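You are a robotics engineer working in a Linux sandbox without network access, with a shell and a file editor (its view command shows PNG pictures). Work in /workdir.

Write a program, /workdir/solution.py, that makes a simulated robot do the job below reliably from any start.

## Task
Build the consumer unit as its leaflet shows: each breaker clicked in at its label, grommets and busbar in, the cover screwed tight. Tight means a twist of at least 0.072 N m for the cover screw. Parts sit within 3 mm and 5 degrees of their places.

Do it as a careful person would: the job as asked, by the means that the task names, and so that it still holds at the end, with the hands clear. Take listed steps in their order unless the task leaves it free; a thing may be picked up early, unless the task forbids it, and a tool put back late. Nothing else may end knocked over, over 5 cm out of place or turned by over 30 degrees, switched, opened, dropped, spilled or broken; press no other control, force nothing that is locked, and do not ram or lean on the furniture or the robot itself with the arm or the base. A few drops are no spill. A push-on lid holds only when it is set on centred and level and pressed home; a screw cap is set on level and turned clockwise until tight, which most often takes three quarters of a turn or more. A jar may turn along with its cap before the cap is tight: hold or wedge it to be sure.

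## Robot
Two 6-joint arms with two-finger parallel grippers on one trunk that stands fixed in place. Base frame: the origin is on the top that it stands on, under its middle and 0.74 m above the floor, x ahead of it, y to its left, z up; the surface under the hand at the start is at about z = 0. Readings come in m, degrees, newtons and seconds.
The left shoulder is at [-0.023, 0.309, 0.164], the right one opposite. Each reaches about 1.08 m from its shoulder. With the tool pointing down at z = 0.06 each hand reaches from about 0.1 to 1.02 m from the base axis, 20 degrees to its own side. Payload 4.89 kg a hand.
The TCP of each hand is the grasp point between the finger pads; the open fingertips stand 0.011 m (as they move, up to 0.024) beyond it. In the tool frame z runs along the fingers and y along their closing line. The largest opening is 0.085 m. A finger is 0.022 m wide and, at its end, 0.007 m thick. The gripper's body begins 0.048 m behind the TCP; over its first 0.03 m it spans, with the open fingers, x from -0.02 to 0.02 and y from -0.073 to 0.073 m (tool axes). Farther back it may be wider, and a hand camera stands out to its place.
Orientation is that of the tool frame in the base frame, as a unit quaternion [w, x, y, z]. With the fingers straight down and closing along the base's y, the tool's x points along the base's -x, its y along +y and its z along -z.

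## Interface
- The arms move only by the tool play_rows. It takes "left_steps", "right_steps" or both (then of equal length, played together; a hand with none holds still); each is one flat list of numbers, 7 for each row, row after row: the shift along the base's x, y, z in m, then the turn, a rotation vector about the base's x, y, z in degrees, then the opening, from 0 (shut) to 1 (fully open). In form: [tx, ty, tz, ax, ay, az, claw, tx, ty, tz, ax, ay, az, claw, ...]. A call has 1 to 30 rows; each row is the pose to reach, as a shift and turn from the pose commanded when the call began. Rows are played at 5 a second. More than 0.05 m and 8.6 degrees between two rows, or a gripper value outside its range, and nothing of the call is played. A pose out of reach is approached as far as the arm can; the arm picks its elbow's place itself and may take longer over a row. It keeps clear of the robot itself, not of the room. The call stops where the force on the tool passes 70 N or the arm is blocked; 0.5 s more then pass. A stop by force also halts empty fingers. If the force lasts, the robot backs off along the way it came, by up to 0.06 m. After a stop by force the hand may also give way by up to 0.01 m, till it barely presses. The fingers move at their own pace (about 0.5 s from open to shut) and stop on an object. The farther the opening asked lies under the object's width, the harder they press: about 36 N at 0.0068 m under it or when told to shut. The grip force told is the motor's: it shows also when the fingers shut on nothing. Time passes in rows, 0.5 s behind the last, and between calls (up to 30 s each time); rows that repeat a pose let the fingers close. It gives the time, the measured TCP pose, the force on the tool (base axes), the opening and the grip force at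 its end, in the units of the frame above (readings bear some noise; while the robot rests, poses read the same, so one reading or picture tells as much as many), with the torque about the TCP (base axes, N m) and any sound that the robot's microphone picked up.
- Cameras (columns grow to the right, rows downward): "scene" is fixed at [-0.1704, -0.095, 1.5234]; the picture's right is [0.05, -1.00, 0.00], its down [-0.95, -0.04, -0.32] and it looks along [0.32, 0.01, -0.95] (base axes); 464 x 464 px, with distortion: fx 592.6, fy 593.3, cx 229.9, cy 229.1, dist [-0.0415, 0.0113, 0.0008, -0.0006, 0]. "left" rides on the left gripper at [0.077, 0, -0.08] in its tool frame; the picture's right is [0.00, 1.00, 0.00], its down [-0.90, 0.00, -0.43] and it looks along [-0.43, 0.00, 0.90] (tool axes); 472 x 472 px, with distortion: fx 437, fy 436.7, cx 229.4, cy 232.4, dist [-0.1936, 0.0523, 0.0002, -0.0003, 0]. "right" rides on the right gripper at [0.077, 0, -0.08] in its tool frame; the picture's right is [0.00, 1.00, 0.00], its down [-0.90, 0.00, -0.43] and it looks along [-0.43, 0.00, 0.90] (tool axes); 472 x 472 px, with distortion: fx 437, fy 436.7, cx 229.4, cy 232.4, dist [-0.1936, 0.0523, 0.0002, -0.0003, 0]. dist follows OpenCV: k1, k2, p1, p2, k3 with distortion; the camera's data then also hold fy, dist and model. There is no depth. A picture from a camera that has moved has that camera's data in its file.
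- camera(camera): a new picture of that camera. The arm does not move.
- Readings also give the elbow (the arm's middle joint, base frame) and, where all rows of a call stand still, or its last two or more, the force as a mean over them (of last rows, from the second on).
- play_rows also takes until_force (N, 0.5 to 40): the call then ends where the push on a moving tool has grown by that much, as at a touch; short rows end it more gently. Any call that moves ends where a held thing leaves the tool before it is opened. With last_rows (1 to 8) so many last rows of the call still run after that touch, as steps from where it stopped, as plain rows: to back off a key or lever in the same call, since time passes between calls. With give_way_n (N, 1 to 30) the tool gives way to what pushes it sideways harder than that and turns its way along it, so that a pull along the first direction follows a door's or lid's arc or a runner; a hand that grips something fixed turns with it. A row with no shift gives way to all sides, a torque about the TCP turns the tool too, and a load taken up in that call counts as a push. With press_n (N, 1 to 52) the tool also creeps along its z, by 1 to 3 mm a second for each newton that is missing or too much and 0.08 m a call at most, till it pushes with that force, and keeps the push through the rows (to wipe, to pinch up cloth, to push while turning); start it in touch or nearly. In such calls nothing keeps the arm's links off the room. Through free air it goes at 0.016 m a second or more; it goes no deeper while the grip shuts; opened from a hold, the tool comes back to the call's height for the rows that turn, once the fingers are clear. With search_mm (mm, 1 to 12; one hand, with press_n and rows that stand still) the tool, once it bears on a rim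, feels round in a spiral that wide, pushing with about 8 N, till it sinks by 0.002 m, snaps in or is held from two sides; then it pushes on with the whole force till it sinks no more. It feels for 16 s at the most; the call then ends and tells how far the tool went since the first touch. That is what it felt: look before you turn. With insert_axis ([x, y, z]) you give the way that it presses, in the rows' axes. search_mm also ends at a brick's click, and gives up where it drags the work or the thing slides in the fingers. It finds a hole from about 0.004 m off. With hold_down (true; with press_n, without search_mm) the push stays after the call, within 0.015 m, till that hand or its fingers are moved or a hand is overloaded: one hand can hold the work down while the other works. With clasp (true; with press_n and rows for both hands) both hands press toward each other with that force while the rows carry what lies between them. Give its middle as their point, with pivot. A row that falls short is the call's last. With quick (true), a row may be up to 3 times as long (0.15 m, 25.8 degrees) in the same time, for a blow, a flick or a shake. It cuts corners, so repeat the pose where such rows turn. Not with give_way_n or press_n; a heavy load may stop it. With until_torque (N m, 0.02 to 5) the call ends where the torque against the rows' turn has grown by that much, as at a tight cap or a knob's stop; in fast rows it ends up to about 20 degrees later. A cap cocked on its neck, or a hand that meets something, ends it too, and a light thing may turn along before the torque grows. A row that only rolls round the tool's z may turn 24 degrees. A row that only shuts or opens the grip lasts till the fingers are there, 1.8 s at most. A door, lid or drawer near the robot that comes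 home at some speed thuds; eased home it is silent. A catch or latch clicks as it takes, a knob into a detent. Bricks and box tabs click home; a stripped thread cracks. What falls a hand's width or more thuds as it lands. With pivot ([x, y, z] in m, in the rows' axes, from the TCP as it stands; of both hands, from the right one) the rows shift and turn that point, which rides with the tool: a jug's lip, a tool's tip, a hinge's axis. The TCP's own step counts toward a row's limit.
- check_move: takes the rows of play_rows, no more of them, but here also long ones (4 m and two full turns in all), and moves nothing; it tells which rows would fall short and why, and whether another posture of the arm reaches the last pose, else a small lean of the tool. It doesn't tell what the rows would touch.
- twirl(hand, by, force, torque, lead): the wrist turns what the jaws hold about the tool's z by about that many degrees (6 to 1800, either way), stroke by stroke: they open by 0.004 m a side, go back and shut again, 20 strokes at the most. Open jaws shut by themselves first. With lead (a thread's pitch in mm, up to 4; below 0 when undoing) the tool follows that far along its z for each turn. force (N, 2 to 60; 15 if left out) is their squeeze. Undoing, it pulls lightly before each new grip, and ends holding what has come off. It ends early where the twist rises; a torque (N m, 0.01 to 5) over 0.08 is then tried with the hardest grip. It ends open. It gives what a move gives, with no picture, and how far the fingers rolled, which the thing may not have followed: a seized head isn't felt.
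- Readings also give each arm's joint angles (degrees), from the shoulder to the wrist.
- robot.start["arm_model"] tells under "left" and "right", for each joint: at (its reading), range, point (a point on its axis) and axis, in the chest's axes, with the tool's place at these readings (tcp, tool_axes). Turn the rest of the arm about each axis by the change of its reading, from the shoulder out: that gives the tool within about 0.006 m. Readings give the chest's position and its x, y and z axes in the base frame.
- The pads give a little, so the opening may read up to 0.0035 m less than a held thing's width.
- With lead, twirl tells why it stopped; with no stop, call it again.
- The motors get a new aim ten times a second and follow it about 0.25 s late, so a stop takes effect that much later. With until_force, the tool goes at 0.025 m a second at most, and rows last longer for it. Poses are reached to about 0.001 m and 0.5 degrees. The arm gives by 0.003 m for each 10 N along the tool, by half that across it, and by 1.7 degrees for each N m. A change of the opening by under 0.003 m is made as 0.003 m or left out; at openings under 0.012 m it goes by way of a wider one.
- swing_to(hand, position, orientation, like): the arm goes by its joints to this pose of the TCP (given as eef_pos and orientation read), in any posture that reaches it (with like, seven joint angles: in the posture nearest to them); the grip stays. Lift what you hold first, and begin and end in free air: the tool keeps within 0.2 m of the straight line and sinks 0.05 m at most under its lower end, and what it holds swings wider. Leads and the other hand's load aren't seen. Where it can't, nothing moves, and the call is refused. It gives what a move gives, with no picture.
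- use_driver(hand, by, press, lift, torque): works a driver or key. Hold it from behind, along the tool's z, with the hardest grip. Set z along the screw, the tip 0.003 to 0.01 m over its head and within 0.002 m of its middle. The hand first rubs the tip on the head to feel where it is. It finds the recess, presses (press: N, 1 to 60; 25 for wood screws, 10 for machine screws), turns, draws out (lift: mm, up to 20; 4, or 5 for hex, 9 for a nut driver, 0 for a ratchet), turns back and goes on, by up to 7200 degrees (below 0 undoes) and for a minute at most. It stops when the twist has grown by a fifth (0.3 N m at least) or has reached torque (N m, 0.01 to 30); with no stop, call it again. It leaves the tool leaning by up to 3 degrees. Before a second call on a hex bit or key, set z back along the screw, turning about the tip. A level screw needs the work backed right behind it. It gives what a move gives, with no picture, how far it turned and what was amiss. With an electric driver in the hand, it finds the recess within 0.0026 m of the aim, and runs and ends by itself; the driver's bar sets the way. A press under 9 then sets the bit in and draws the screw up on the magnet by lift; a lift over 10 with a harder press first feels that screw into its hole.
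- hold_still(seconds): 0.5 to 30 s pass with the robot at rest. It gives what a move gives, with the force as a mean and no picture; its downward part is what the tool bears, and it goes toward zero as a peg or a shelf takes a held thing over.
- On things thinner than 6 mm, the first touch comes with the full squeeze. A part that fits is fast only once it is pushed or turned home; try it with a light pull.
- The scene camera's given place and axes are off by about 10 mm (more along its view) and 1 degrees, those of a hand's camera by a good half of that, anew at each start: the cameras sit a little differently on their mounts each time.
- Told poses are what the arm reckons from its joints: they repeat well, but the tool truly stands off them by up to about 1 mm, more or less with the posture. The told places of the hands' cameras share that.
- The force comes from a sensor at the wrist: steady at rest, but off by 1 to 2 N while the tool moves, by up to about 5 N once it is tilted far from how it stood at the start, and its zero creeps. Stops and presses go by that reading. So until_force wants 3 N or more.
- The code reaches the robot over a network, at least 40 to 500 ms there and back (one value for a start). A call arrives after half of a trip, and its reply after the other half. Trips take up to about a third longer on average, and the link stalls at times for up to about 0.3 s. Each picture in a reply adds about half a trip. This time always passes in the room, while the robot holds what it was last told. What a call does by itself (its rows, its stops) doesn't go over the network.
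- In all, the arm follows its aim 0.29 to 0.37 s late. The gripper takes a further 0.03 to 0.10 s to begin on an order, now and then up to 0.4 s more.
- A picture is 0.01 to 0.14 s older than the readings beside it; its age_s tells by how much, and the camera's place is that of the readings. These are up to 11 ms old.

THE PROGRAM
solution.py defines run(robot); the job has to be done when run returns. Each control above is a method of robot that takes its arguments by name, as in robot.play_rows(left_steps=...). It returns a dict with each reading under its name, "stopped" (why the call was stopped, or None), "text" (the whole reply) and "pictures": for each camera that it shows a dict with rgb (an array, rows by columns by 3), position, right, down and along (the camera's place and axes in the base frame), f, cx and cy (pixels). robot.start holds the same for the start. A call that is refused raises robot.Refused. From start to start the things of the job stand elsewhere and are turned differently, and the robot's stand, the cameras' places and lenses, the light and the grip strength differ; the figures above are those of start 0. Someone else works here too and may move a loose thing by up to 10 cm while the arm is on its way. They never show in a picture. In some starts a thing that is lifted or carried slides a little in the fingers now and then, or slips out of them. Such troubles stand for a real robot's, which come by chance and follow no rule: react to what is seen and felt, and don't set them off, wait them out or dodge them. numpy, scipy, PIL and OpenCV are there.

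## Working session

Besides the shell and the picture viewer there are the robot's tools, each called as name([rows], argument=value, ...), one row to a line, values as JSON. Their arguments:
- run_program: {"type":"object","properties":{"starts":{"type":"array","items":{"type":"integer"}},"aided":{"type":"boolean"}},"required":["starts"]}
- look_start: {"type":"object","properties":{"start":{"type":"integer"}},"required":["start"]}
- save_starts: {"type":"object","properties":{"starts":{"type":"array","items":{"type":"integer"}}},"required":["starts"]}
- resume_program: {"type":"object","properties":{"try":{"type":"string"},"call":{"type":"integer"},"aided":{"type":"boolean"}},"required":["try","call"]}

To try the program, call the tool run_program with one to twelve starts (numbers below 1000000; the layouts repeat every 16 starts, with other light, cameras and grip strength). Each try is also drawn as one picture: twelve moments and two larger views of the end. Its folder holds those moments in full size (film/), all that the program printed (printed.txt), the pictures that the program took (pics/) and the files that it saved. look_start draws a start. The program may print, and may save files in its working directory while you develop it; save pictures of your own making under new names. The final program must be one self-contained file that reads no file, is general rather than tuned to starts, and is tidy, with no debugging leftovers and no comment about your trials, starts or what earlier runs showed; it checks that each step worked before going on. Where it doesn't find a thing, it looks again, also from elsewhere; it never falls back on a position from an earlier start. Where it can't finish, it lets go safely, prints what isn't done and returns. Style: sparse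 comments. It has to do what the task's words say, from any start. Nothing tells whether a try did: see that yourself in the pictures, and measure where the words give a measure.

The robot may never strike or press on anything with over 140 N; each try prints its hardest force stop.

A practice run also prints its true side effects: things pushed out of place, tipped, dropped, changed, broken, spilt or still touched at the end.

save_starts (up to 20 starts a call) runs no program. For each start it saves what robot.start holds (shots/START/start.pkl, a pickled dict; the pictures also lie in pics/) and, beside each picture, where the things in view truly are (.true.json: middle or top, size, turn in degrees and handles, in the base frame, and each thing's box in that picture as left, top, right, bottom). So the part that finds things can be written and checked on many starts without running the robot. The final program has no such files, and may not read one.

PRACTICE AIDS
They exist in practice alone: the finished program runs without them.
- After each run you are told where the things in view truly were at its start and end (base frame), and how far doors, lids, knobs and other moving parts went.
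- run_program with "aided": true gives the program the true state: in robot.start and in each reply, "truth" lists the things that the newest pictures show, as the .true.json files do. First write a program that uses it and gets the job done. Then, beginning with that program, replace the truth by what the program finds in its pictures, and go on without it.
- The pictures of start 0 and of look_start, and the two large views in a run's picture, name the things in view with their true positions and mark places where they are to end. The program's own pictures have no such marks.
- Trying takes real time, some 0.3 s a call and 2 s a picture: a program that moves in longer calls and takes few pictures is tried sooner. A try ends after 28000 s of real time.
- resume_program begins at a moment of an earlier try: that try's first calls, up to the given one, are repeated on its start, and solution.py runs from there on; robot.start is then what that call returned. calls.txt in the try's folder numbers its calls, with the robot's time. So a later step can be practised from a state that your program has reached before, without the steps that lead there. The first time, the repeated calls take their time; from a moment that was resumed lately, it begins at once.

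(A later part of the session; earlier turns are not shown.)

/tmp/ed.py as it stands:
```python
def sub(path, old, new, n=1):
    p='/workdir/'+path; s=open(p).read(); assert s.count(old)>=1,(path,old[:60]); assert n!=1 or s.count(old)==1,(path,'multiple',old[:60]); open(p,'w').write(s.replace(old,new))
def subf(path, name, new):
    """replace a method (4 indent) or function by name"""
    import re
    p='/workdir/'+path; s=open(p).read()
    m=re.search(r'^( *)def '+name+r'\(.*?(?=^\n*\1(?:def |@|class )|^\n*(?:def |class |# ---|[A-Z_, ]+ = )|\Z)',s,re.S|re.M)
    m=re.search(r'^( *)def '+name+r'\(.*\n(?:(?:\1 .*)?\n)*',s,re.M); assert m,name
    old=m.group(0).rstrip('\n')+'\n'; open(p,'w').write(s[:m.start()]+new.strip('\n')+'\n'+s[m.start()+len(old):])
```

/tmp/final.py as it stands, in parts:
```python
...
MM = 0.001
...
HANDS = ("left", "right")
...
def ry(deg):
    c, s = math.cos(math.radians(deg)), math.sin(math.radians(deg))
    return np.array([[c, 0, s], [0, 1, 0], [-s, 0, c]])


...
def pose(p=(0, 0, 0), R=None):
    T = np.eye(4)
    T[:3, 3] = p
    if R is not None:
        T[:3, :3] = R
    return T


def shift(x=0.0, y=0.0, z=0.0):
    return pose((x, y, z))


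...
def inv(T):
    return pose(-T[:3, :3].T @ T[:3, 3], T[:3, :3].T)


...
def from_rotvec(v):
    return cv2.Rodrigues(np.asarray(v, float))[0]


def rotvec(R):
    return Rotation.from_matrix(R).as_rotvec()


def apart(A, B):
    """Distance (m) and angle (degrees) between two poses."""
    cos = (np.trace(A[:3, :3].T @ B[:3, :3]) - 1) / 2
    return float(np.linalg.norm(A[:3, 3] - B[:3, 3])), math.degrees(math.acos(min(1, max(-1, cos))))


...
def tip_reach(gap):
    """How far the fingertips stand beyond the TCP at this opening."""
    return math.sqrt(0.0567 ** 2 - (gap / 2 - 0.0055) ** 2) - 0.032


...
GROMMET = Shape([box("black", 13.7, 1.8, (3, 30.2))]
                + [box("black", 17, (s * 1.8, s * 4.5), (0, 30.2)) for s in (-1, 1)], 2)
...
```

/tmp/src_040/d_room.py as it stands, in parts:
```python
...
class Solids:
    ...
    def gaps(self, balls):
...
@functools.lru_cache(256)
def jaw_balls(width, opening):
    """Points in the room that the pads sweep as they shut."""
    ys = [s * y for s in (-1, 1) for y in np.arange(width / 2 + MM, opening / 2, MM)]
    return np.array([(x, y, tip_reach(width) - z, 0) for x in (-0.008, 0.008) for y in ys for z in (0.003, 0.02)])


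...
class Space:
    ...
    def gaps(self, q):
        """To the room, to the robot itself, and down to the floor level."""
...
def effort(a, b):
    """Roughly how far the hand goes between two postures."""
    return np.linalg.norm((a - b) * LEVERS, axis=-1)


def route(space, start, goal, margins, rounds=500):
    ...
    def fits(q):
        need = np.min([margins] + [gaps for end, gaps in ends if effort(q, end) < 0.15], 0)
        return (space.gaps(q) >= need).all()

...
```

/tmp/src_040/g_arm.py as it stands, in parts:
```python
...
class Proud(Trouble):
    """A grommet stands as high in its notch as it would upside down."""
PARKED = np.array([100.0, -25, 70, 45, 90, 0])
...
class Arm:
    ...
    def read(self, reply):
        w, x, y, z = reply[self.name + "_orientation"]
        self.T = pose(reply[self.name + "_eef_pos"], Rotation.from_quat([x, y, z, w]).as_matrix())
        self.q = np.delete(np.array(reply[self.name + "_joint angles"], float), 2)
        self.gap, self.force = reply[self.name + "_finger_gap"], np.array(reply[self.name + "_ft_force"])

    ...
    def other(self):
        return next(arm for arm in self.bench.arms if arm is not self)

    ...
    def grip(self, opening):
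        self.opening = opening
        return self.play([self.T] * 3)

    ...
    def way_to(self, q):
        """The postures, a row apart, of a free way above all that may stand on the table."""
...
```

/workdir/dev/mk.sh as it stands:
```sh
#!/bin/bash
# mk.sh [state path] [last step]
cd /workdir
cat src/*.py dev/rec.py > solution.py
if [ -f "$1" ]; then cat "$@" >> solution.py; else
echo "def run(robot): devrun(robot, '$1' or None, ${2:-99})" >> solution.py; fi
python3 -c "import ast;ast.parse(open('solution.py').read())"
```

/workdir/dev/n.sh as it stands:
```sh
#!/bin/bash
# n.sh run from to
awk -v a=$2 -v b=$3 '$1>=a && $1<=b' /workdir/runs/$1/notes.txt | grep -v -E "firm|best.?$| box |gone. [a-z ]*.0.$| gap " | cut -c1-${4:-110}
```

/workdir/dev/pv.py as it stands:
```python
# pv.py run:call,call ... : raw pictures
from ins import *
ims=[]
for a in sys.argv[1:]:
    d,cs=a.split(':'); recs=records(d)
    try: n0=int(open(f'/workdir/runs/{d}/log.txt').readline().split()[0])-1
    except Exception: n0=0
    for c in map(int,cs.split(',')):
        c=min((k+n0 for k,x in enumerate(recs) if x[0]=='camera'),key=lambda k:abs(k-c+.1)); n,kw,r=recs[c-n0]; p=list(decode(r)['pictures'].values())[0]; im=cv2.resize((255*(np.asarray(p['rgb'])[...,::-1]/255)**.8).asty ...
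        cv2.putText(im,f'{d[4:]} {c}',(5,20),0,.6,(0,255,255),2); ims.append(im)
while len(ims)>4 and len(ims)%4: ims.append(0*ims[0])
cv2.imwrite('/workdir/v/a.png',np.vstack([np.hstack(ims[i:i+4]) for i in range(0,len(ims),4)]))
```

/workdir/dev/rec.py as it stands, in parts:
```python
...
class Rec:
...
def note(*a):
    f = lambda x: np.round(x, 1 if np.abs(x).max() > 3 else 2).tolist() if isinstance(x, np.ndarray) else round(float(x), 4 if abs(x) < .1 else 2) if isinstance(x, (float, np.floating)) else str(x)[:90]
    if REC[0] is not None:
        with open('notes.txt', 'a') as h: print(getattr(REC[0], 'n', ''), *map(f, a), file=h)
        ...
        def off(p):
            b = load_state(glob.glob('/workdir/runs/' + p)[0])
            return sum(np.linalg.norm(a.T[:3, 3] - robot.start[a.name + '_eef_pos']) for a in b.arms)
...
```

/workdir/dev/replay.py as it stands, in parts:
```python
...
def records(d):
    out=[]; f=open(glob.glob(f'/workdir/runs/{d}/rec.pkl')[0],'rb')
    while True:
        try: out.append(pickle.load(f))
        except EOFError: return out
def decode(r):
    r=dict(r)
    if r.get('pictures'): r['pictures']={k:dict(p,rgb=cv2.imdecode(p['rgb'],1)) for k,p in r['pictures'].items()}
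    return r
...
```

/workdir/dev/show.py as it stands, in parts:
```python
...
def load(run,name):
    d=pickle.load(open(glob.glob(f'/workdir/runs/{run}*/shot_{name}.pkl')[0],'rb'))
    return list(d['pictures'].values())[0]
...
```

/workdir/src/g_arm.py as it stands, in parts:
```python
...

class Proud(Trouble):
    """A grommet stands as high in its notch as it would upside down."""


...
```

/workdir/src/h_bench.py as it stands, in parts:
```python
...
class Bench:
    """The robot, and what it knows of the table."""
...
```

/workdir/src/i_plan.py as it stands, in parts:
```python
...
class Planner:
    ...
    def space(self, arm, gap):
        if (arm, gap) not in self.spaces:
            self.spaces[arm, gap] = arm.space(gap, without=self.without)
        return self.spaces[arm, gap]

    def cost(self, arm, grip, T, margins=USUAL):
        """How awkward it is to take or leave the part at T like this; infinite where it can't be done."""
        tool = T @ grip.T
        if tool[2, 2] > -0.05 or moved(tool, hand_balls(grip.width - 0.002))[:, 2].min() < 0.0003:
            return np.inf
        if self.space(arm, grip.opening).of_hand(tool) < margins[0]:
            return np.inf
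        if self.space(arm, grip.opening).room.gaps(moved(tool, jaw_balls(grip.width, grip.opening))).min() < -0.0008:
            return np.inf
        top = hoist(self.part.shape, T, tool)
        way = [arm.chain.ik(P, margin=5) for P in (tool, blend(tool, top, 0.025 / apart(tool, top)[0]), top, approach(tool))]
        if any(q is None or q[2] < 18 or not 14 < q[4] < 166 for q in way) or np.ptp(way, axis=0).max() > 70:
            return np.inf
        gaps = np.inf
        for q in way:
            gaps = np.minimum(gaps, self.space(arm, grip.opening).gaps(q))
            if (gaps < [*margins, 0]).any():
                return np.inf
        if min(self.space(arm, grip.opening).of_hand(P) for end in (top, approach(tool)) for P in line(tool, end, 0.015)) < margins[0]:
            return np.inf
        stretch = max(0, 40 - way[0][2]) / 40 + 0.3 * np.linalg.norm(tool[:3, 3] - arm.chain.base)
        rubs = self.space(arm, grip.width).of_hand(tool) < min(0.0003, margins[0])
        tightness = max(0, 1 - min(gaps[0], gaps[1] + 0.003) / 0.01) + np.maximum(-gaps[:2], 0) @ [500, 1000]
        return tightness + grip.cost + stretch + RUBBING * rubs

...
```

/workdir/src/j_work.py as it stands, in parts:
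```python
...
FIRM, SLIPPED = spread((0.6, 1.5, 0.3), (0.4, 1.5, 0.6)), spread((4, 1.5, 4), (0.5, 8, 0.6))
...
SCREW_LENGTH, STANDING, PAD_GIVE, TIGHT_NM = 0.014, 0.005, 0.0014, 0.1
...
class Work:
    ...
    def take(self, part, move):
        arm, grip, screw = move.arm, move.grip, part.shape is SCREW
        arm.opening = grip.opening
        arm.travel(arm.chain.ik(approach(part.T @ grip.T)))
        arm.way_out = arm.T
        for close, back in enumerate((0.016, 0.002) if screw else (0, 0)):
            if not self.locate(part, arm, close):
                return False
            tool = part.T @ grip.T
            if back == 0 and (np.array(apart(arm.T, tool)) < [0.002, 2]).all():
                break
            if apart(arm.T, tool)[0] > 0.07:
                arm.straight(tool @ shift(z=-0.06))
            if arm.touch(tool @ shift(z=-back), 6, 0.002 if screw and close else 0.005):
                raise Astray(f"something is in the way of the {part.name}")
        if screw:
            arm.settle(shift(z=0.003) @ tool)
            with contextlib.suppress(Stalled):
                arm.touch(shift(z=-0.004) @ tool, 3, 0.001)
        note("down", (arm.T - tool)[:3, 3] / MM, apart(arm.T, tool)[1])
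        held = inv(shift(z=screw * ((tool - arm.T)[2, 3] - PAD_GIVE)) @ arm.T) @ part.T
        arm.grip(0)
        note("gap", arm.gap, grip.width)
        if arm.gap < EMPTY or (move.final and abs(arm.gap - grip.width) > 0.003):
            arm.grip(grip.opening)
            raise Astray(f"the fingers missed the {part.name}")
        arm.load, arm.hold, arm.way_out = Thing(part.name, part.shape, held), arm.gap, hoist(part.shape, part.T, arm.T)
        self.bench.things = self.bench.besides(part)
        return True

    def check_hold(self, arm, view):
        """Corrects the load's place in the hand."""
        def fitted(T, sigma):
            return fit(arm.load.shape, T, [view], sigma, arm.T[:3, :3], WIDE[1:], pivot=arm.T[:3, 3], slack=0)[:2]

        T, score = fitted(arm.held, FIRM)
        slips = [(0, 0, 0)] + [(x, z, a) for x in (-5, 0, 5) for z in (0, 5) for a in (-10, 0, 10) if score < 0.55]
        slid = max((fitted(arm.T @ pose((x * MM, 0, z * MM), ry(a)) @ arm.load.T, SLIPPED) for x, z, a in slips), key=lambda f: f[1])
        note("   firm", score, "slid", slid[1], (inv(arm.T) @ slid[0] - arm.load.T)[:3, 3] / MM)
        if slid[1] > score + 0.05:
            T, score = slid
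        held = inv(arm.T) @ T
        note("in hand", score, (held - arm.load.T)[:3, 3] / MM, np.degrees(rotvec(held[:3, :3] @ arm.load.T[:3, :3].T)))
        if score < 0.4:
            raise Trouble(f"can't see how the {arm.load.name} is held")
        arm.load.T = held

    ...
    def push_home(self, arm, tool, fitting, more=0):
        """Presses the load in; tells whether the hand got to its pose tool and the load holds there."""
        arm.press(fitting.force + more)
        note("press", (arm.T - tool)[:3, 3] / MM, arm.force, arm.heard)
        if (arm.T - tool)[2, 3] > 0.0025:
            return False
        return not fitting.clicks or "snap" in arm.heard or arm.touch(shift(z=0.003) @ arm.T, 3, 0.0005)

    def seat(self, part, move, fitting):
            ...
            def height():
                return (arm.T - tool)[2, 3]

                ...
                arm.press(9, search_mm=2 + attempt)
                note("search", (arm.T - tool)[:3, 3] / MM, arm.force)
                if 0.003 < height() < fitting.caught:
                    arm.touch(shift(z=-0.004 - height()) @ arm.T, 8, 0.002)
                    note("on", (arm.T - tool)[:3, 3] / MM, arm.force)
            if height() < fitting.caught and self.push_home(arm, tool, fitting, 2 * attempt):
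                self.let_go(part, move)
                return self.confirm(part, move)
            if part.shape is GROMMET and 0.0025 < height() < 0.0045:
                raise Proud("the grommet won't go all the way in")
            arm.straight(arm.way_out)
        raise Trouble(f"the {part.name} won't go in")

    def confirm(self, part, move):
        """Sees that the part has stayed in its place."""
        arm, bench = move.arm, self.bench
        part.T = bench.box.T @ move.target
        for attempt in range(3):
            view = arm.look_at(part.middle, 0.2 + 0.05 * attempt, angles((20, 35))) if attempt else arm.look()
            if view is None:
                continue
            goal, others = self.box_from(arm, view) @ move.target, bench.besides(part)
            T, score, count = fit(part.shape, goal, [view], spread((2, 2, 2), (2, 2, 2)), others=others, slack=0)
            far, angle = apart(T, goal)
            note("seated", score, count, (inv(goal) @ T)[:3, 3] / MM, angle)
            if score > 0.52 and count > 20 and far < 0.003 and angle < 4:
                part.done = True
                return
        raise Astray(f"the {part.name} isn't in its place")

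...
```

View /workdir/v/a.png

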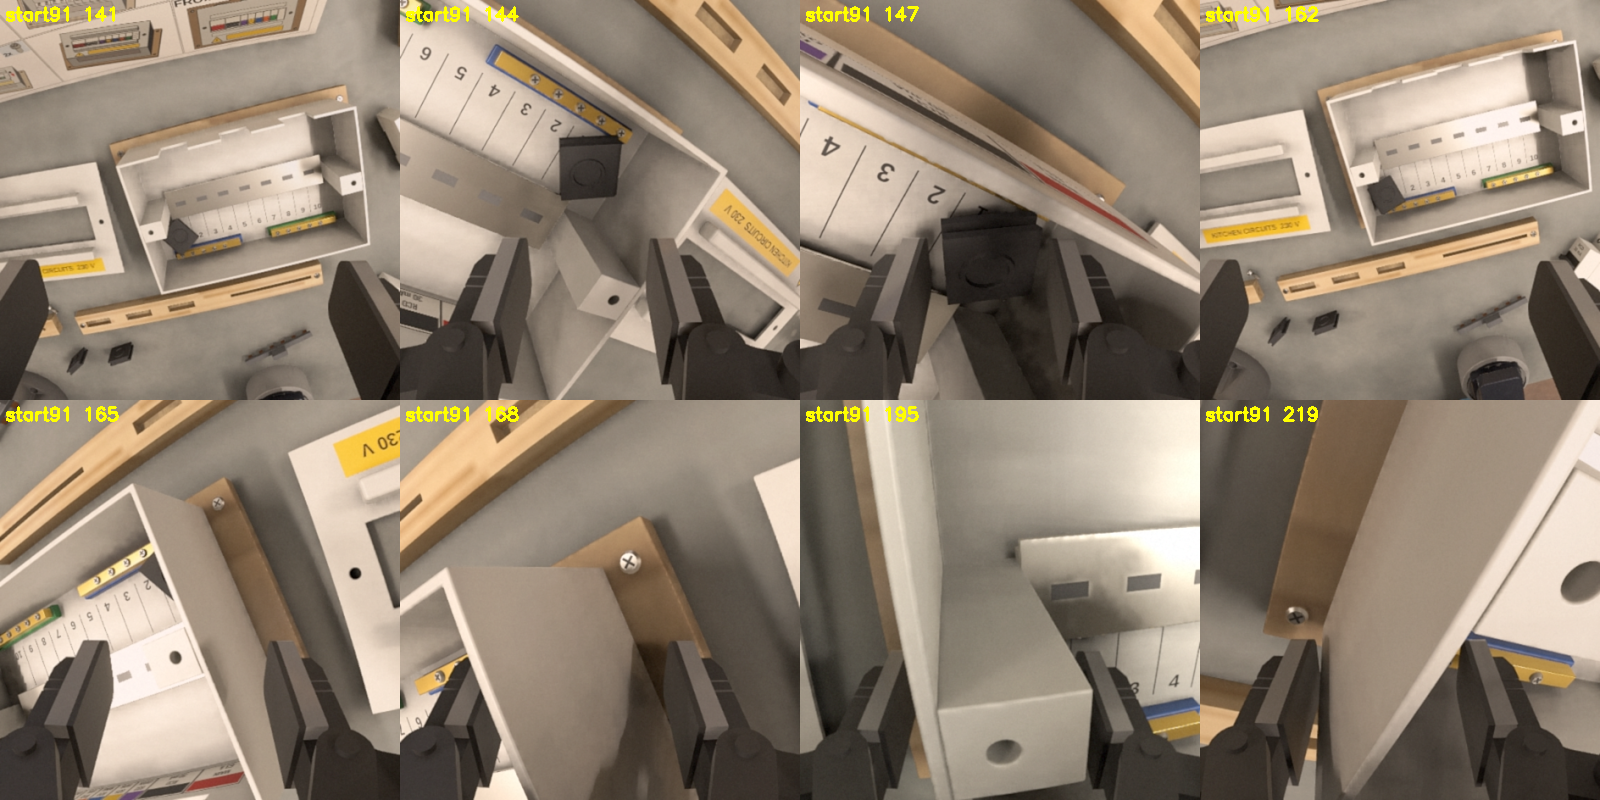

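```bash
cd /workdir; cat > /tmp/e.py <<'E'
exec(open('/tmp/ed.py').read())
P,W,K,D,G='src/i_plan.py','src/j_work.py','src/k_run.py','src/d_room.py','src/g_arm.py'
sub(D,'''[gaps for end, gaps in ends if effort(q, end) < 0.15], 0)''','''[gaps + 0.2 * max(0, effort(q, end) - 0.15) for end, gaps in ends], 0)''')
subf(D,'jaw_balls','''def jaw_balls(width, opening):
    """Points in the room between the pads."""
    ys = np.arange(MM - opening / 2, opening / 2, MM)
    return np.array([(x, y, tip_reach(width) - z, 0) for x in (-0.007, 0.007) for y in ys for z in (0.003, 0.018, 0.033)])
''')
sub(G,'class Proud(Trouble):','class Proud(Astray):')
sub(W,'''            if part.shape is GROMMET and 0.0025 < height() < 0.0045:
                raise Proud("the grommet won't go all the way in")
''','')
sub(W,'''        if (arm.T - tool)[2, 3] > 0.0025:
            return False
''','''        if (arm.T - tool)[2, 3] > (0.006 if arm.load.shape is GROMMET else 0.0025):
            return False
''')
sub(W,'''            if score > 0.52 and count > 20 and far < 0.003 and angle < 4:
''','''            if score > 0.52 and count > 20 and part.shape is GROMMET and (T - goal)[2, 3] > 0.0016:
                raise Proud("the grommet won't go all the way in")
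            if score > 0.52 and count > 20 and far < 0.003 and angle < 4:
''')
E
python3 /tmp/e.py; grep -n -B2 -A5 "def jaw_balls" src/d_room.py; dev/n.sh 042_start93 335 403 140 | grep -v best; grep -E "^(343|350|356|362) " runs/042_start93/notes.txt | grep -E "firm|box"; cd dev;  cat > t_x.py <<'E'
from ins import *
np.set_printoptions(suppress=True,precision=4,linewidth=170)
R=records('042_start93')
for c in range(336,382):
    r=R[c][2]
    g=[(t['centre'],t.get('tilt'),t['yaw'],t['foot_top_z']) for t in r.get('truth') or [] if 'unit cover' in t['name']]
    if R[c][0]!='camera' and c<353: print(c,{k:v for k,v in R[c][1].items() if 'steps' not in k and k!='insert_axis'},r['left_eef_pos'],r['left_ft_force'],g[:1])
E
python3 t_x.py; python3 pv.py 042_start93:342,349,355,361
```

```text
43-
44-@functools.lru_cache(256)
45:def jaw_balls(width, opening):
46-    """Points in the room between the pads."""
47-    ys = np.arange(MM - opening / 2, opening / 2, MM)
48-    return np.array([(x, y, tip_reach(width) - z, 0) for x in (-0.007, 0.007) for y in ys for z in (0.003, 0.018, 0.033)])
49-
50-
335 locate cover 0.8 [-0.44, 1.02, -0.17] 0.4 
338 locate cover 0.6 [0.24, -0.1, -0.41] 0.34 
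338 down [0.02, 0.97, 0.34] 0.48
342 in hand 0.47 [-10.1, 1.8, -0.5] [0.0, -5.4, -0.5]
344 touch [0.4, 0.6, 5.0] [1.0, 0.3, -0.2]
346 search [-1.0, 2.6, 4.6] [1.6, -1.2, 2.1]
348 in hand 0.7 [1.16, 0.12, -0.3] [0.12, 0.62, 1.08]
350 touch [0.3, -0.2, 4.9] [1.0, -0.1, -0.7]
352 search [0.0, -2.6, 4.2] [1.2, 0.5, 2.2]
354 in hand 0.66 [0.81, -0.39, -0.22] [0.14, 1.08, 0.2]
356 touch [0.9, 0.0, 4.8] [0.7, 0.1, 0.1]
358 search [2.2, 0.1, 4.0] [-1.1, 0.7, 0.1]
360 in hand 0.71 [0.31, 0.57, -0.78] [-0.28, 0.42, 0.11]
362 touch [0.4, -0.2, 5.2] [0.7, -0.5, 0.7]
364 search [2.5, 5.1, 4.6] [-2.6, -0.8, 0.5]
365 TROUBLE the cover won't go in
369 in hand 0.6 [0.46, -1.25, -0.32] [0.52, 1.32, -0.47]
371 set [0.06, -0.02, -0.26]
373 plan cover left True 1.07 1.0
375 locate cover 0.73 [0.6, -7.3, -0.0] 0.14 
378 locate cover 0.8 [-0.12, -0.01, 0.2] 0.0095 
378 down [0.08, -0.22, -0.07] 0.39
381 TROUBLE the cover slipped
387 search 3 [] [0.41, 0.23, 0.02] [-0.03, -0.0, 1.0]
387 plan cover left True 1.08 1.0
389 locate cover 0.72 [-0.48, 0.09, -0.18] 0.067 
392 locate cover 0.83 [0.06, -0.06, -0.32] 0.0533 
392 down [-0.04, 0.39, 0.31] 0.38
397 in hand 0.71 [0.05, 1.05, 0.39] [-0.27, -0.18, 0.23]
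399 touch [0.0, 0.1, 3.9] [0.6, -0.5, -2.4]
401 search [0.63, -1.5, -0.34] [0.0, -0.2, -2.2]
403 press [0.63, -1.5, -0.84] [-0.9, 1.2, 3.1] 
336 {'until_force': 20} [0.4126, 0.3955, 0.0985] [-0.1, -0.2, -0.2] [([0.415, 0.359, 0.013], 0, 7.0, [0.0, 0.025])]
337 {'until_force': 6} [0.412, 0.3971, 0.0383] [0.8, -0.1, -0.5] [([0.415, 0.359, 0.013], 0, 7.0, [0.0, 0.025])]
339 {} [0.412, 0.3971, 0.0384] [0.8, 0.2, 0.0] [([0.415, 0.36, 0.013], 0, 6.0, [0.0, 0.025])]
340 {'until_force': 20} [0.4116, 0.397, 0.1445] [0.9, -0.2, -2.7] [([0.414, 0.36, 0.119], 0, 6.0, [0.105, 0.132])]
341 {} [0.3931, -0.0158, 0.1447] [0.4, 0.7, -2.4] [([0.356, -0.015, 0.119], 0, -90.0, [0.106, 0.132])]
343 {'until_force': 5} [0.3927, -0.0081, 0.133] [0.9, -0.3, -2.1] [([0.355, -0.004, 0.108], 6, -91.0, [0.083, 0.133])]
344 {'until_force': 5} [0.3928, -0.0078, 0.1205] [1.0, 0.3, -0.2] [([0.356, -0.004, 0.095], 0, -91.0, [0.083, 0.108])]
345 {'press_n': 9, 'search_mm': 2} [0.392, -0.0068, 0.1201] [0.8, -1.9, 4.9] [([0.355, -0.003, 0.095], 0, -90.0, [0.083, 0.108])]
346 {} [0.3914, -0.0058, 0.1201] [1.6, -1.2, 2.1] [([0.354, -0.002, 0.095], 0, -91.0, [0.083, 0.108])]
347 {'until_force': 20} [0.3931, -0.0153, 0.1434] [0.5, 0.2, -2.5] [([0.356, -0.014, 0.119], 5, -90.0, [0.095, 0.142])]
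349 {'until_force': 5} [0.392, -0.0091, 0.133] [1.1, -0.3, -2.3] [([0.355, -0.006, 0.108], 1, -90.0, [0.094, 0.122])]
350 {'until_force': 5} [0.3924, -0.0087, 0.1201] [1.0, -0.1, -0.7] [([0.355, -0.006, 0.095], 0, -90.0, [0.083, 0.108])]
351 {'press_n': 9, 'search_mm': 3} [0.3921, -0.011, 0.1194] [1.3, 0.2, 3.9] [([0.355, -0.009, 0.095], 0, -89.0, [0.083, 0.108])]
352 {} [0.3921, -0.0111, 0.1194] [1.2, 0.5, 2.2] [([0.355, -0.009, 0.095], 0, -90.0, [0.083, 0.108])]
```

View /workdir/v/a.png

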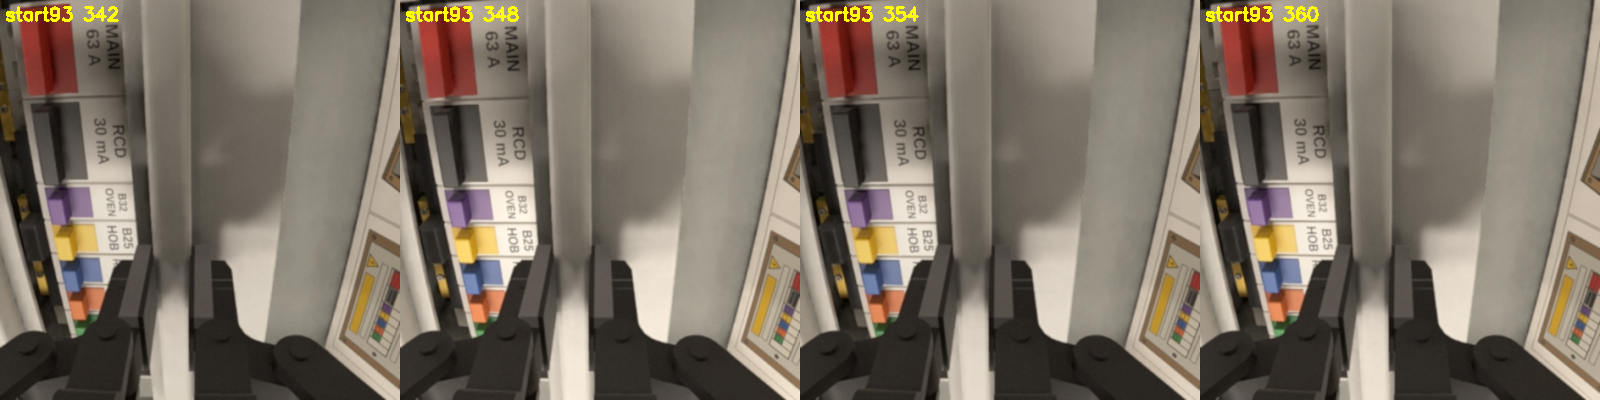

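```bash
cd /workdir; grep -E "^342 " runs/042_start93/notes.txt; cat > /tmp/e.py <<'E'
exec(open('/tmp/ed.py').read())
P,W,K,D,G='src/i_plan.py','src/j_work.py','src/k_run.py','src/d_room.py','src/g_arm.py'
sub(W,'''        held = inv(shift(z=screw * ((tool - arm.T)[2, 3] - PAD_GIVE)) @ arm.T) @ part.T
''','''        off = inv(shift(z=screw * ((tool - arm.T)[2, 3] - PAD_GIVE)) @ arm.T) @ tool
        held = pose(off[:3, 3] * [1, 0, 1], from_rotvec(rotvec(off[:3, :3]) * Y)) @ inv(grip.T)  # the jaws centre it
''')
sub(W,'''        slid = max((fitted(arm.T @ pose((x * MM, 0, z * MM), ry(a)) @ arm.load.T, SLIPPED) for x, z, a in slips), key=lambda f: f[1])
        note("   firm", score, "slid", slid[1], (inv(arm.T) @ slid[0] - arm.load.T)[:3, 3] / MM)
        if slid[1] > score + 0.05:
            T, score = slid
''','''        slid = [fitted(arm.T @ pose((x * MM, 0, z * MM), ry(a)) @ arm.load.T, SLIPPED) for x, z, a in slips]
        note("   firm", score, "slid", max(s for _, s in slid))
        T, score = max([(T, score)] + slid, key=lambda f: f[1] - (f[0] is not T) * (0.035 + 8 * apart(f[0], arm.held)[0]))
''')
E
python3 /tmp/e.py; cd dev; export OMP_NUM_THREADS=1 OPENBLAS_NUM_THREADS=1; cat > t_start.py <<'E'
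from ins import *
np.set_printoptions(suppress=True,precision=3,linewidth=170)
class Rb: pass
S={}
for f in glob.glob('/workdir/shots/*/start.pkl'): S[int(f.split('/')[-2])]=pickle.load(open(f,'rb'))
for d in glob.glob('/workdir/runs/0*_start*'):
    s=int(d.split('start')[1])
    if s not in S and glob.glob(d+'/state_00*') or s==94: S[s]=decode(pickle.load(open(d+'/rec.pkl','rb'))[2])
bad=0
for s,st in sorted(S.items()):
    r=Rb(); r.start=st; b=Bench(r); o=[]
    for a in b.arms[::-1]:
        g=a.space(floor=b.floor,other=a.other.q).gaps(a.q); t=time.time()
        try: n=len(a.way_to(PARKED)); a.q0=a.q; 
        except Trouble as e: n=None
        if n is None or g.min()<-.03 or time.time()-t>1: o.append((a.name,a.q,g,n,round(time.time()-t,1)))
        a.q=PARKED
    if o: print(s,s%16,o)
print(len(S))
E
python3 t_start.py
```

```text
342    firm 0.41 slid 0.47 [-10.1, 1.8, -0.5]
342 in hand 0.47 [-10.1, 1.8, -0.5] [0.0, -5.4, -0.5]
342 box 0.7 17.0 [0.01, 0.53, -0.04]
94 14 [('right', array([140.9, -83.1,  98.1,  15. ,  90. , 140.9]), array([ 0.256,  0.068, -0.121]), 15, 0.0)]
526 14 [('right', array([140.1, -89.5, 107.6,  17.9,  90.1, 140.1]), array([ 0.258,  0.055, -0.168]), 15, 0.0)]
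97
```

```bash
cd /workdir/dev; export OMP_NUM_THREADS=1 OPENBLAS_NUM_THREADS=1; cat >> t_start.py <<'E'
for h in HANDS:
    Q=np.array([np.delete(st[h+'_joint angles'],2) for st in S.values()]); print(h,Q.min(0),Q.max(0)); print(np.sort(Q[:,0]).round()[[0,1,2,3,5,8,12,-12,-8,-5,-4,-3,-2,-1]])
print([(s,np.round(st['right_joint angles'][:2]).tolist()) for s,st in S.items() if s%16==14])
E
python3 t_start.py | tail -5; for l in "0 1 2 3 4 5 6 7" "8 9 10 11 12 13 14 15"; do python3 t_plan.py $l | cut -c1-230 > "/tmp/tp_${l:0:1}" & done; wait; cat /tmp/tp_0 /tmp/tp_8 | grep -E -c "driver:[lr]"; grep -E "NONE|\[" /tmp/tp_0 /tmp/tp_8; cd ..; dev/mk.sh
```

```text
left [23.1  2.3 61.8 83.5 89.9 23.1] [42.9 29.3 87.4 99.3 90.1 42.9]
[23. 25. 26. 27. 28. 29. 30. 42. 42. 42. 42. 42. 43. 43.]
right [-88.9 -89.5  45.4  15.   89.9 -88.9] [140.9  34.5 127.7 100.2  90.2 140.9]
[-89. -89. -89. -89. -89. -89. -72. -17. -14.   0.   0.   0. 140. 141.]
[(510, [-89.0, 32.0]), (14, [-89.0, 33.0]), (590, [-89.0, 34.0]), (622, [-89.0, 32.0]), (558, [-89.0, 34.0]), (526, [140.0, -90.0]), (574, [-40.0, -31.0]), (606, [-89.0, 33.0]), (542, [-89.0, 34.0]), (30, [-89.0, 34.0]), (62, [-89.0, 33.0]), (78, [-89.0, 34.0]), (94, [141.0, -83.0])]
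Still running in the background as job /tmp/bash_jobs.1000/10b5f866dd9a (pid 14446).
```

run_program(starts=[94,91,95,97,98,100,101,112], aided=true)

```text
start 94: the program ran to its end; ended at 2088 s after 794 calls; force stops 0; side effects: none; picture: runs/044_start94/film.png
truly, at the start (base frame, m): comb busbar middle [0.125, -0.204, 0.014], turned 132.0 degrees; cable grommet middle [0.118, -0.012, 0.015], turned -158.0 degrees; cable grommet middle [0.176, -0.111, 0.015], turned -113.0 degrees; cable grommet middle [0.06, -0.169, 0.015], turned -105.0 degrees; consumer unit cover middle [0.378, 0.077, 0.013], turned 113.0 degrees; main switch middle [0.414, -0.521, 0.041], turned -89.0 degrees; earth leakage breaker middle [0.216, -0.383, 0.018], turned 176.0 degrees; oven breaker middle [0.203, -0.524, 0.041], turned -82.0 degrees; hob breaker middle [0.438, -0.411, 0.041], turned -84.0 degrees; socket breaker middle [0.388, -0.582, 0.041], turned -112.0 degrees; fan breaker middle [0.221, -0.465, 0.041], turned -93.0 degrees; lighting breaker middle [0.362, -0.46, 0.041], turned -96.0 degrees; blanking piece middle [0.246, -0.582, 0.036], turned -92.0 degrees; cover screw middle [0.093, 0.116, 0.003], turned 71.0 degrees; cover screw middle [0.054, 0.085, 0.004], turned 177.0 degrees; consumer unit leaflet middle [0.612, -0.16, 0.133], turned -89.0 degrees
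truly, at the end (base frame, m): comb busbar middle [0.125, -0.204, 0.014], turned 132.0 degrees; consumer unit cover middle [0.378, 0.077, 0.013], turned 113.0 degrees; earth leakage breaker middle [0.355, -0.179, 0.058], turned -90.0 degrees; blanking piece middle [0.28, -0.45, 0.036], turned 180.0 degrees; cover screw middle [0.093, 0.116, 0.003], turned 71.0 degrees; cover screw middle [0.054, 0.085, 0.004], turned 177.0 degrees
truly, parts that move: way bar (green end pushed in: it drives in; red: o slides from -5 (shut) to 5 (open) mm: 5 at the start, 5 to 5 on the way, 5 at the end
FAILED blanking piece the blanking piece can't be gripped as needed

start 91: the program ran to its end; ended at 2694 s after 843 calls; force stops 0; side effects: none; picture: runs/044_start91/film.png
truly, at the start (base frame, m): comb busbar middle [0.094, -0.014, 0.014], turned -74.0 degrees; cable grommet middle [0.047, 0.107, 0.015], turned 104.0 degrees; cable grommet middle [0.147, 0.28, 0.015], turned 123.0 degrees; cable grommet middle [0.147, 0.209, 0.015], turned -80.0 degrees; consumer unit cover middle [0.362, 0.267, 0.013], turned -96.0 degrees; main switch middle [0.482, -0.426, 0.018], turned 27.0 degrees; earth leakage breaker middle [0.142, -0.157, 0.018], turned 19.0 degrees; oven breaker middle [0.306, -0.311, 0.041], turned -82.0 degrees; socket breaker middle [0.328, -0.422, 0.041], turned -95.0 degrees; lighting breaker middle [0.392, -0.271, 0.041], turned -89.0 degrees; consumer unit leaflet middle [0.61, 0.075, 0.133], turned -93.0 degrees; electric cross screwdriver middle [0.491, -0.283, 0.159], turned -101.0 degrees; tool block middle [0.492, -0.283, 0.035], turned -101.0 degrees; box leaflet middle [0.831, -0.19, 0.133], turned 90.0 degrees
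truly, at the end (base frame, m): comb busbar middle [0.094, -0.014, 0.014], turned -74.0 degrees; cable grommet middle [0.429, 0.045, 0.067], turned 90.0 degrees; cable grommet middle [0.429, -0.015, 0.067], turned -90.0 degrees; cable grommet middle [0.429, -0.075, 0.067], turned -91.0 degrees; consumer unit cover middle [0.362, 0.267, 0.013], turned -96.0 degrees; main switch middle [0.355, 0.057, 0.058], turned -90.0 degrees; earth leakage breaker middle [0.355, 0.021, 0.058], turned -90.0 degrees; oven breaker middle [0.355, -0.006, 0.058], turned -90.0 degrees; hob breaker middle [0.355, -0.024, 0.058], turned -90.0 degrees; socket breaker middle [0.355, -0.042, 0.058], turned -90.0 degrees; fan breaker middle [0.355, -0.06, 0.058], turned -90.0 degrees; lighting breaker middle [0.355, -0.078, 0.058], turned -90.0 degrees; blanking piece middle [0.2, -0.312, 0.036], turned 0.0 degrees; cover screw middle [0.237, 0.284, 0.004], turned -153.0 degrees
truly, parts that move: way bar (green end pushed in: it drives in; red: o slides from -5 (shut) to 5 (open) mm: 5 at the start, 5 to 5 on the way, 5 at the end; electric cross screwdriver shaft turns from 0 (shut) to 360 (open) degrees: 0 at the start, 0 to 0 on the way, 0 at the end
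FAILED blanking piece the blanking piece can't be gripped as needed

start 95: the program ran to its end; ended at 1927 s after 666 calls; force stops 0; side effects: none; picture: runs/044_start95/film.png
truly, at the start (base frame, m): comb busbar middle [0.187, -0.122, 0.014], turned -179.0 degrees; cable grommet middle [0.077, 0.11, 0.015], turned 39.0 degrees; cable grommet middle [0.131, 0.148, 0.015], turned 77.0 degrees; cable grommet middle [0.111, 0.058, 0.015], turned -94.0 degrees; consumer unit cover middle [0.355, 0.27, 0.013], turned -90.0 degrees; main switch middle [0.36, -0.322, 0.041], turned -94.0 degrees; earth leakage breaker middle [0.031, -0.141, 0.018], turned -66.0 degrees; oven breaker middle [0.143, -0.272, 0.041], turned -69.0 degrees; hob breaker middle [0.495, -0.175, 0.041], turned -89.0 degrees; socket breaker middle [0.255, -0.414, 0.041], turned -81.0 degrees; fan breaker middle [0.269, -0.195, 0.041], turned -106.0 degrees; lighting breaker middle [0.381, -0.22, 0.041], turned -94.0 degrees; blanking piece middle [0.213, -0.36, 0.036], turned -81.0 degrees; cover screw middle [0.165, 0.241, 0.003], turned -104.0 degrees; electric cross screwdriver middle [0.517, -0.306, 0.159], turned -112.0 degrees; way bar (green end pushed in: it drives in; red: o middle [0.513, -0.305, 0.108], slid to 0.005 (shut -0.005, open 0.005)
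truly, at the end (base frame, m): comb busbar middle [0.187, -0.122, 0.014], turned -179.0 degrees; cable grommet middle [0.429, 0.045, 0.067], turned 90.0 degrees; cable grommet middle [0.429, -0.075, 0.067], turned 90.0 degrees; cable grommet middle [0.429, -0.015, 0.067], turned -90.0 degrees; consumer unit cover middle [0.355, 0.27, 0.013], turned -90.0 degrees; main switch middle [0.355, 0.057, 0.058], turned -90.0 degrees; earth leakage breaker middle [0.355, 0.021, 0.058], turned -90.0 degrees; oven breaker middle [0.355, -0.006, 0.058], turned -90.0 degrees; hob breaker middle [0.355, -0.024, 0.058], turned -90.0 degrees; socket breaker middle [0.355, -0.042, 0.058], turned -90.0 degrees; fan breaker middle [0.355, -0.06, 0.058], turned -90.0 degrees; lighting breaker middle [0.355, -0.078, 0.058], turned -90.0 degrees; blanking piece middle [0.26, -0.239, 0.036], turned 120.0 degrees; cover screw middle [0.069, 0.197, 0.003], turned -79.0 degrees; cover screw middle [0.165, 0.241, 0.003], turned -104.0 degrees
truly, parts that move: way bar (green end pushed in: it drives in; red: o slides from -5 (shut) to 5 (open) mm: 5 at the start, 5 to 5 on the way, 5 at the end; electric cross screwdriver shaft turns from 0 (shut) to 360 (open) degrees: 0 at the start, 0 to 0 on the way, 0 at the end
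FAILED blanking piece the blanking piece can't be gripped as needed

start 97: the program ran to its end; ended at 1816 s after 684 calls; force stops 0; side effects: none; picture: runs/044_start97/film.png
truly, at the start (base frame, m): comb busbar middle [0.121, -0.15, 0.014], turned -179.0 degrees; cable grommet middle [0.179, 0.254, 0.015], turned 123.0 degrees; cable grommet middle [0.244, 0.178, 0.015], turned -133.0 degrees; cable grommet middle [0.115, 0.008, 0.015], turned -24.0 degrees; consumer unit cover middle [0.375, 0.305, 0.013], turned -81.0 degrees; earth leakage breaker middle [0.133, -0.244, 0.018], turned -26.0 degrees; oven breaker middle [0.25, -0.308, 0.041], turned -95.0 degrees; hob breaker middle [0.348, -0.188, 0.041], turned -95.0 degrees; socket breaker middle [0.386, -0.424, 0.041], turned -72.0 degrees; fan breaker middle [0.251, -0.236, 0.041], turned -92.0 degrees; lighting breaker middle [0.38, -0.294, 0.041], turned -63.0 degrees; blanking piece middle [0.26, -0.388, 0.036], turned -67.0 degrees; consumer unit leaflet middle [0.584, 0.132, 0.133], turned -91.0 degrees; electric cross screwdriver middle [0.482, -0.302, 0.159], turned -85.0 degrees; tool block middle [0.483, -0.301, 0.035], turned -85.0 degrees
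truly, at the end (base frame, m): comb busbar middle [0.121, -0.15, 0.014], turned -179.0 degrees; cable grommet middle [0.429, -0.014, 0.067], turned 90.0 degrees; cable grommet middle [0.429, 0.045, 0.067], turned -90.0 degrees; cable grommet middle [0.429, -0.074, 0.067], turned -90.0 degrees; consumer unit cover middle [0.375, 0.305, 0.013], turned -81.0 degrees; main switch middle [0.355, 0.057, 0.058], turned -90.0 degrees; earth leakage breaker middle [0.355, 0.021, 0.058], turned -90.0 degrees; oven breaker middle [0.355, -0.006, 0.058], turned -90.0 degrees; hob breaker middle [0.355, -0.024, 0.058], turned -90.0 degrees; socket breaker middle [0.355, -0.042, 0.058], turned -90.0 degrees; fan breaker middle [0.355, -0.06, 0.058], turned -90.0 degrees; lighting breaker middle [0.355, -0.078, 0.058], turned -90.0 degrees; blanking piece middle [0.34, -0.254, 0.036], turned -60.0 degrees; cover screw middle [0.115, 0.228, 0.003], turned 162.0 degrees; cover screw middle [0.254, 0.265, 0.003], turned 82.0 degrees
truly, parts that move: electric cross screwdriver shaft turns from 0 (shut) to 360 (open) degrees: 0 at the start, 0 to 0 on the way, 0 at the end; way bar (green end pushed in: it drives in; red: o slides from -5 (shut) to 5 (open) mm: 5 at the start, 5 to 5 on the way, 5 at the end
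FAILED blanking piece the blanking piece can't be gripped as needed

start 98: the program ran to its end; ended at 1292 s after 464 calls; force stops 0; side effects: none; picture: runs/044_start98/film.png
truly, at the start (base frame, m): comb busbar middle [0.132, 0.036, 0.014], turned 50.0 degrees; cable grommet middle [0.149, 0.242, 0.015], turned -23.0 degrees; cable grommet middle [0.21, 0.16, 0.023], turned -90.0 degrees; cable grommet middle [0.21, 0.1, 0.023], turned -90.0 degrees; consumer unit cover middle [0.361, 0.274, 0.013], turned -97.0 degrees; earth leakage breaker middle [0.189, -0.136, 0.018], turned 76.0 degrees; oven breaker middle [0.223, -0.306, 0.041], turned -87.0 degrees; hob breaker middle [0.383, -0.212, 0.041], turned -89.0 degrees; socket breaker middle [0.376, -0.358, 0.041], turned -86.0 degrees; fan breaker middle [0.261, -0.24, 0.041], turned -82.0 degrees; lighting breaker middle [0.381, -0.29, 0.041], turned -66.0 degrees; blanking piece middle [0.146, -0.256, 0.036], turned -80.0 degrees; cover screw middle [0.152, 0.346, 0.004], turned -137.0 degrees; cover screw middle [0.158, 0.182, 0.003], turned -68.0 degrees; consumer unit leaflet middle [0.579, 0.022, 0.133], turned -90.0 degrees; electric cross screwdriver middle [0.504, -0.285, 0.159], turned -108.0 degrees
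truly, at the end (base frame, m): cover screw middle [0.355, -0.119, 0.081], turned 134.0 degrees
truly, parts that move: way bar (green end pushed in: it drives in; red: o slides from -5 (shut) to 5 (open) mm: 5 at the start, 5 to 5 on the way, 5 at the end

start 100: the program ran to its end; ended at 1378 s after 529 calls; force stops 0; side effects: none; picture: runs/044_start100/film.png
truly, at the start (base frame, m): comb busbar middle [0.161, -0.038, 0.014], turned -83.0 degrees; cable grommet middle [0.145, 0.254, 0.015], turned 129.0 degrees; cable grommet middle [0.094, 0.112, 0.015], turned 75.0 degrees; cable grommet middle [0.098, 0.013, 0.015], turned -172.0 degrees; consumer unit cover middle [0.35, 0.3, 0.013], turned -106.0 degrees; main switch middle [0.347, -0.442, 0.018], turned -132.0 degrees; earth leakage breaker middle [0.092, -0.128, 0.018], turned 18.0 degrees; oven breaker middle [0.21, -0.208, 0.041], turned -71.0 degrees; hob breaker middle [0.44, -0.195, 0.041], turned -103.0 degrees; socket breaker middle [0.366, -0.362, 0.041], turned -111.0 degrees; lighting breaker middle [0.336, -0.225, 0.041], turned -94.0 degrees; blanking piece middle [0.227, -0.392, 0.036], turned -123.0 degrees; consumer unit leaflet middle [0.614, 0.016, 0.133], turned -92.0 degrees; electric cross screwdriver middle [0.502, -0.294, 0.159], turned -80.0 degrees; way bar (green end pushed in: it drives in; red: o middle [0.498, -0.294, 0.108], slid to 0.005 (shut -0.005, open 0.005); tool block middle [0.503, -0.293, 0.035], turned -80.0 degrees
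truly, at the end (base frame, m): cable grommet middle [0.429, -0.074, 0.067], turned 90.0 degrees; cable grommet middle [0.429, -0.015, 0.067], turned 90.0 degrees; cable grommet middle [0.429, 0.045, 0.067], turned -90.0 degrees; consumer unit cover middle [0.355, -0.015, 0.09], turned -90.0 degrees; main switch middle [0.355, 0.057, 0.058], turned -90.0 degrees; earth leakage breaker middle [0.355, 0.021, 0.058], turned -90.0 degrees; oven breaker middle [0.355, -0.006, 0.058], turned -90.0 degrees; hob breaker middle [0.355, -0.024, 0.058], turned -90.0 degrees; socket breaker middle [0.355, -0.042, 0.058], turned -90.0 degrees; fan breaker middle [0.355, -0.06, 0.058], turned -90.0 degrees; lighting breaker middle [0.355, -0.078, 0.058], turned -90.0 degrees; blanking piece middle [0.355, -0.096, 0.053], turned 90.0 degrees; cover screw middle [0.355, 0.089, 0.081], turned -8.0 degrees
truly, parts that move: way bar (green end pushed in: it drives in; red: o slides from -5 (shut) to 5 (open) mm: 5 at the start, 5 to 5 on the way, 5 at the end; electric cross screwdriver shaft turns from 0 (shut) to 360 (open) degrees: 0 at the start, 0 to 0 on the way, 0 at the end

start 101: the program ran to its end; ended at 1337 s after 486 calls; force stops 0; side effects: none; picture: runs/044_start101/film.png
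truly, at the start (base frame, m): comb busbar middle [0.128, -0.077, 0.014], turned 109.0 degrees; cable grommet middle [0.129, 0.079, 0.015], turned 105.0 degrees; cable grommet middle [0.261, 0.14, 0.015], turned 22.0 degrees; cable grommet middle [0.178, 0.1, 0.015], turned -120.0 degrees; consumer unit cover middle [0.346, 0.303, 0.013], turned 106.0 degrees; main switch middle [0.446, -0.407, 0.018], turned 55.0 degrees; oven breaker middle [0.321, -0.326, 0.041], turned -88.0 degrees; hob breaker middle [0.285, -0.198, 0.041], turned -77.0 degrees; socket breaker middle [0.286, -0.407, 0.041], turned -103.0 degrees; fan breaker middle [0.256, -0.252, 0.041], turned -80.0 degrees; lighting breaker middle [0.415, -0.193, 0.041], turned -108.0 degrees; blanking piece middle [0.19, -0.322, 0.036], turned -114.0 degrees; electric cross screwdriver middle [0.522, -0.266, 0.159], turned -94.0 degrees; consumer unit leaflet middle [0.57, 0.082, 0.133], turned -88.0 degrees; way bar (green end pushed in: it drives in; red: o middle [0.518, -0.266, 0.108], slid to 0.005 (shut -0.005, open 0.005); electric cross screwdriver shaft middle [0.523, -0.266, 0.055], turned to 0.0 degrees (shut 0.0, open 360.0)
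truly, at the end (base frame, m): cable grommet middle [0.429, 0.045, 0.067], turned 90.0 degrees; cable grommet middle [0.429, -0.015, 0.067], turned 90.0 degrees; cable grommet middle [0.429, -0.075, 0.067], turned -90.0 degrees; consumer unit cover middle [0.355, -0.015, 0.09], turned -90.0 degrees; main switch middle [0.355, 0.057, 0.058], turned -90.0 degrees; earth leakage breaker middle [0.355, 0.021, 0.058], turned -90.0 degrees; oven breaker middle [0.355, -0.006, 0.058], turned -90.0 degrees; hob breaker middle [0.355, -0.024, 0.058], turned -90.0 degrees; socket breaker middle [0.355, -0.042, 0.058], turned -90.0 degrees; fan breaker middle [0.355, -0.06, 0.058], turned -90.0 degrees; lighting breaker middle [0.355, -0.078, 0.058], turned -90.0 degrees; blanking piece middle [0.355, -0.096, 0.053], turned 90.0 degrees; cover screw middle [0.355, 0.089, 0.081], turned -39.0 degrees
truly, parts that move: way bar (green end pushed in: it drives in; red: o slides from -5 (shut) to 5 (open) mm: 5 at the start, 5 to 5 on the way, 5 at the end; electric cross screwdriver shaft turns from 0 (shut) to 360 (open) degrees: 0 at the start, 0 to 0 on the way, 0 at the end

start 112: the program ran to its end; ended at 1294 s after 504 calls; force stops 0; side effects: none; picture: runs/044_start112/film.png
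truly, at the start (base frame, m): comb busbar middle [0.121, 0.03, 0.014], turned 97.0 degrees; cable grommet middle [0.248, 0.208, 0.015], turned -46.0 degrees; cable grommet middle [0.084, 0.134, 0.015], turned -62.0 degrees; cable grommet middle [0.175, 0.102, 0.015], turned 36.0 degrees; consumer unit cover middle [0.376, 0.268, 0.013], turned -92.0 degrees; main switch middle [0.485, -0.407, 0.018], turned 166.0 degrees; earth leakage breaker middle [0.183, -0.152, 0.018], turned 86.0 degrees; oven breaker middle [0.184, -0.325, 0.041], turned -94.0 degrees; hob breaker middle [0.436, -0.18, 0.041], turned -83.0 degrees; socket breaker middle [0.371, -0.32, 0.041], turned -82.0 degrees; fan breaker middle [0.188, -0.236, 0.041], turned -96.0 degrees; lighting breaker middle [0.303, -0.24, 0.041], turned -104.0 degrees; blanking piece middle [0.235, -0.376, 0.036], turned -106.0 degrees; cover screw middle [0.176, 0.471, 0.003], turned -19.0 degrees; electric cross screwdriver middle [0.492, -0.271, 0.159], turned -72.0 degrees; consumer unit leaflet middle [0.6, 0.086, 0.133], turned -86.0 degrees
truly, at the end (base frame, m): cable grommet middle [0.429, -0.014, 0.067], turned -90.0 degrees; cable grommet middle [0.428, 0.046, 0.067], turned -90.0 degrees; cable grommet middle [0.429, -0.075, 0.067], turned -90.0 degrees; consumer unit cover middle [0.355, -0.015, 0.09], turned -90.0 degrees; main switch middle [0.355, 0.057, 0.058], turned -90.0 degrees; earth leakage breaker middle [0.355, 0.021, 0.058], turned -90.0 degrees; oven breaker middle [0.355, -0.006, 0.058], turned -90.0 degrees; hob breaker middle [0.355, -0.024, 0.058], turned -90.0 degrees; socket breaker middle [0.355, -0.042, 0.058], turned -90.0 degrees; fan breaker middle [0.355, -0.06,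 0.058], turned -90.0 degrees; lighting breaker middle [0.355, -0.078, 0.058], turned -90.0 degrees; blanking piece middle [0.355, -0.096, 0.053], turned 90.0 degrees; cover screw middle [0.355, 0.089, 0.081], turned -124.0 degrees; cover screw middle [0.355, -0.119, 0.081], turned 157.0 degrees
truly, parts that move: way bar (green end pushed in: it drives in; red: o slides from -5 (shut) to 5 (open) mm: 5 at the start, 5 to 5 on the way, 5 at the end; electric cross screwdriver shaft turns from 0 (shut) to 360 (open) degrees: 0 at the start, 0 to 0 on the way, 0 at the end
```

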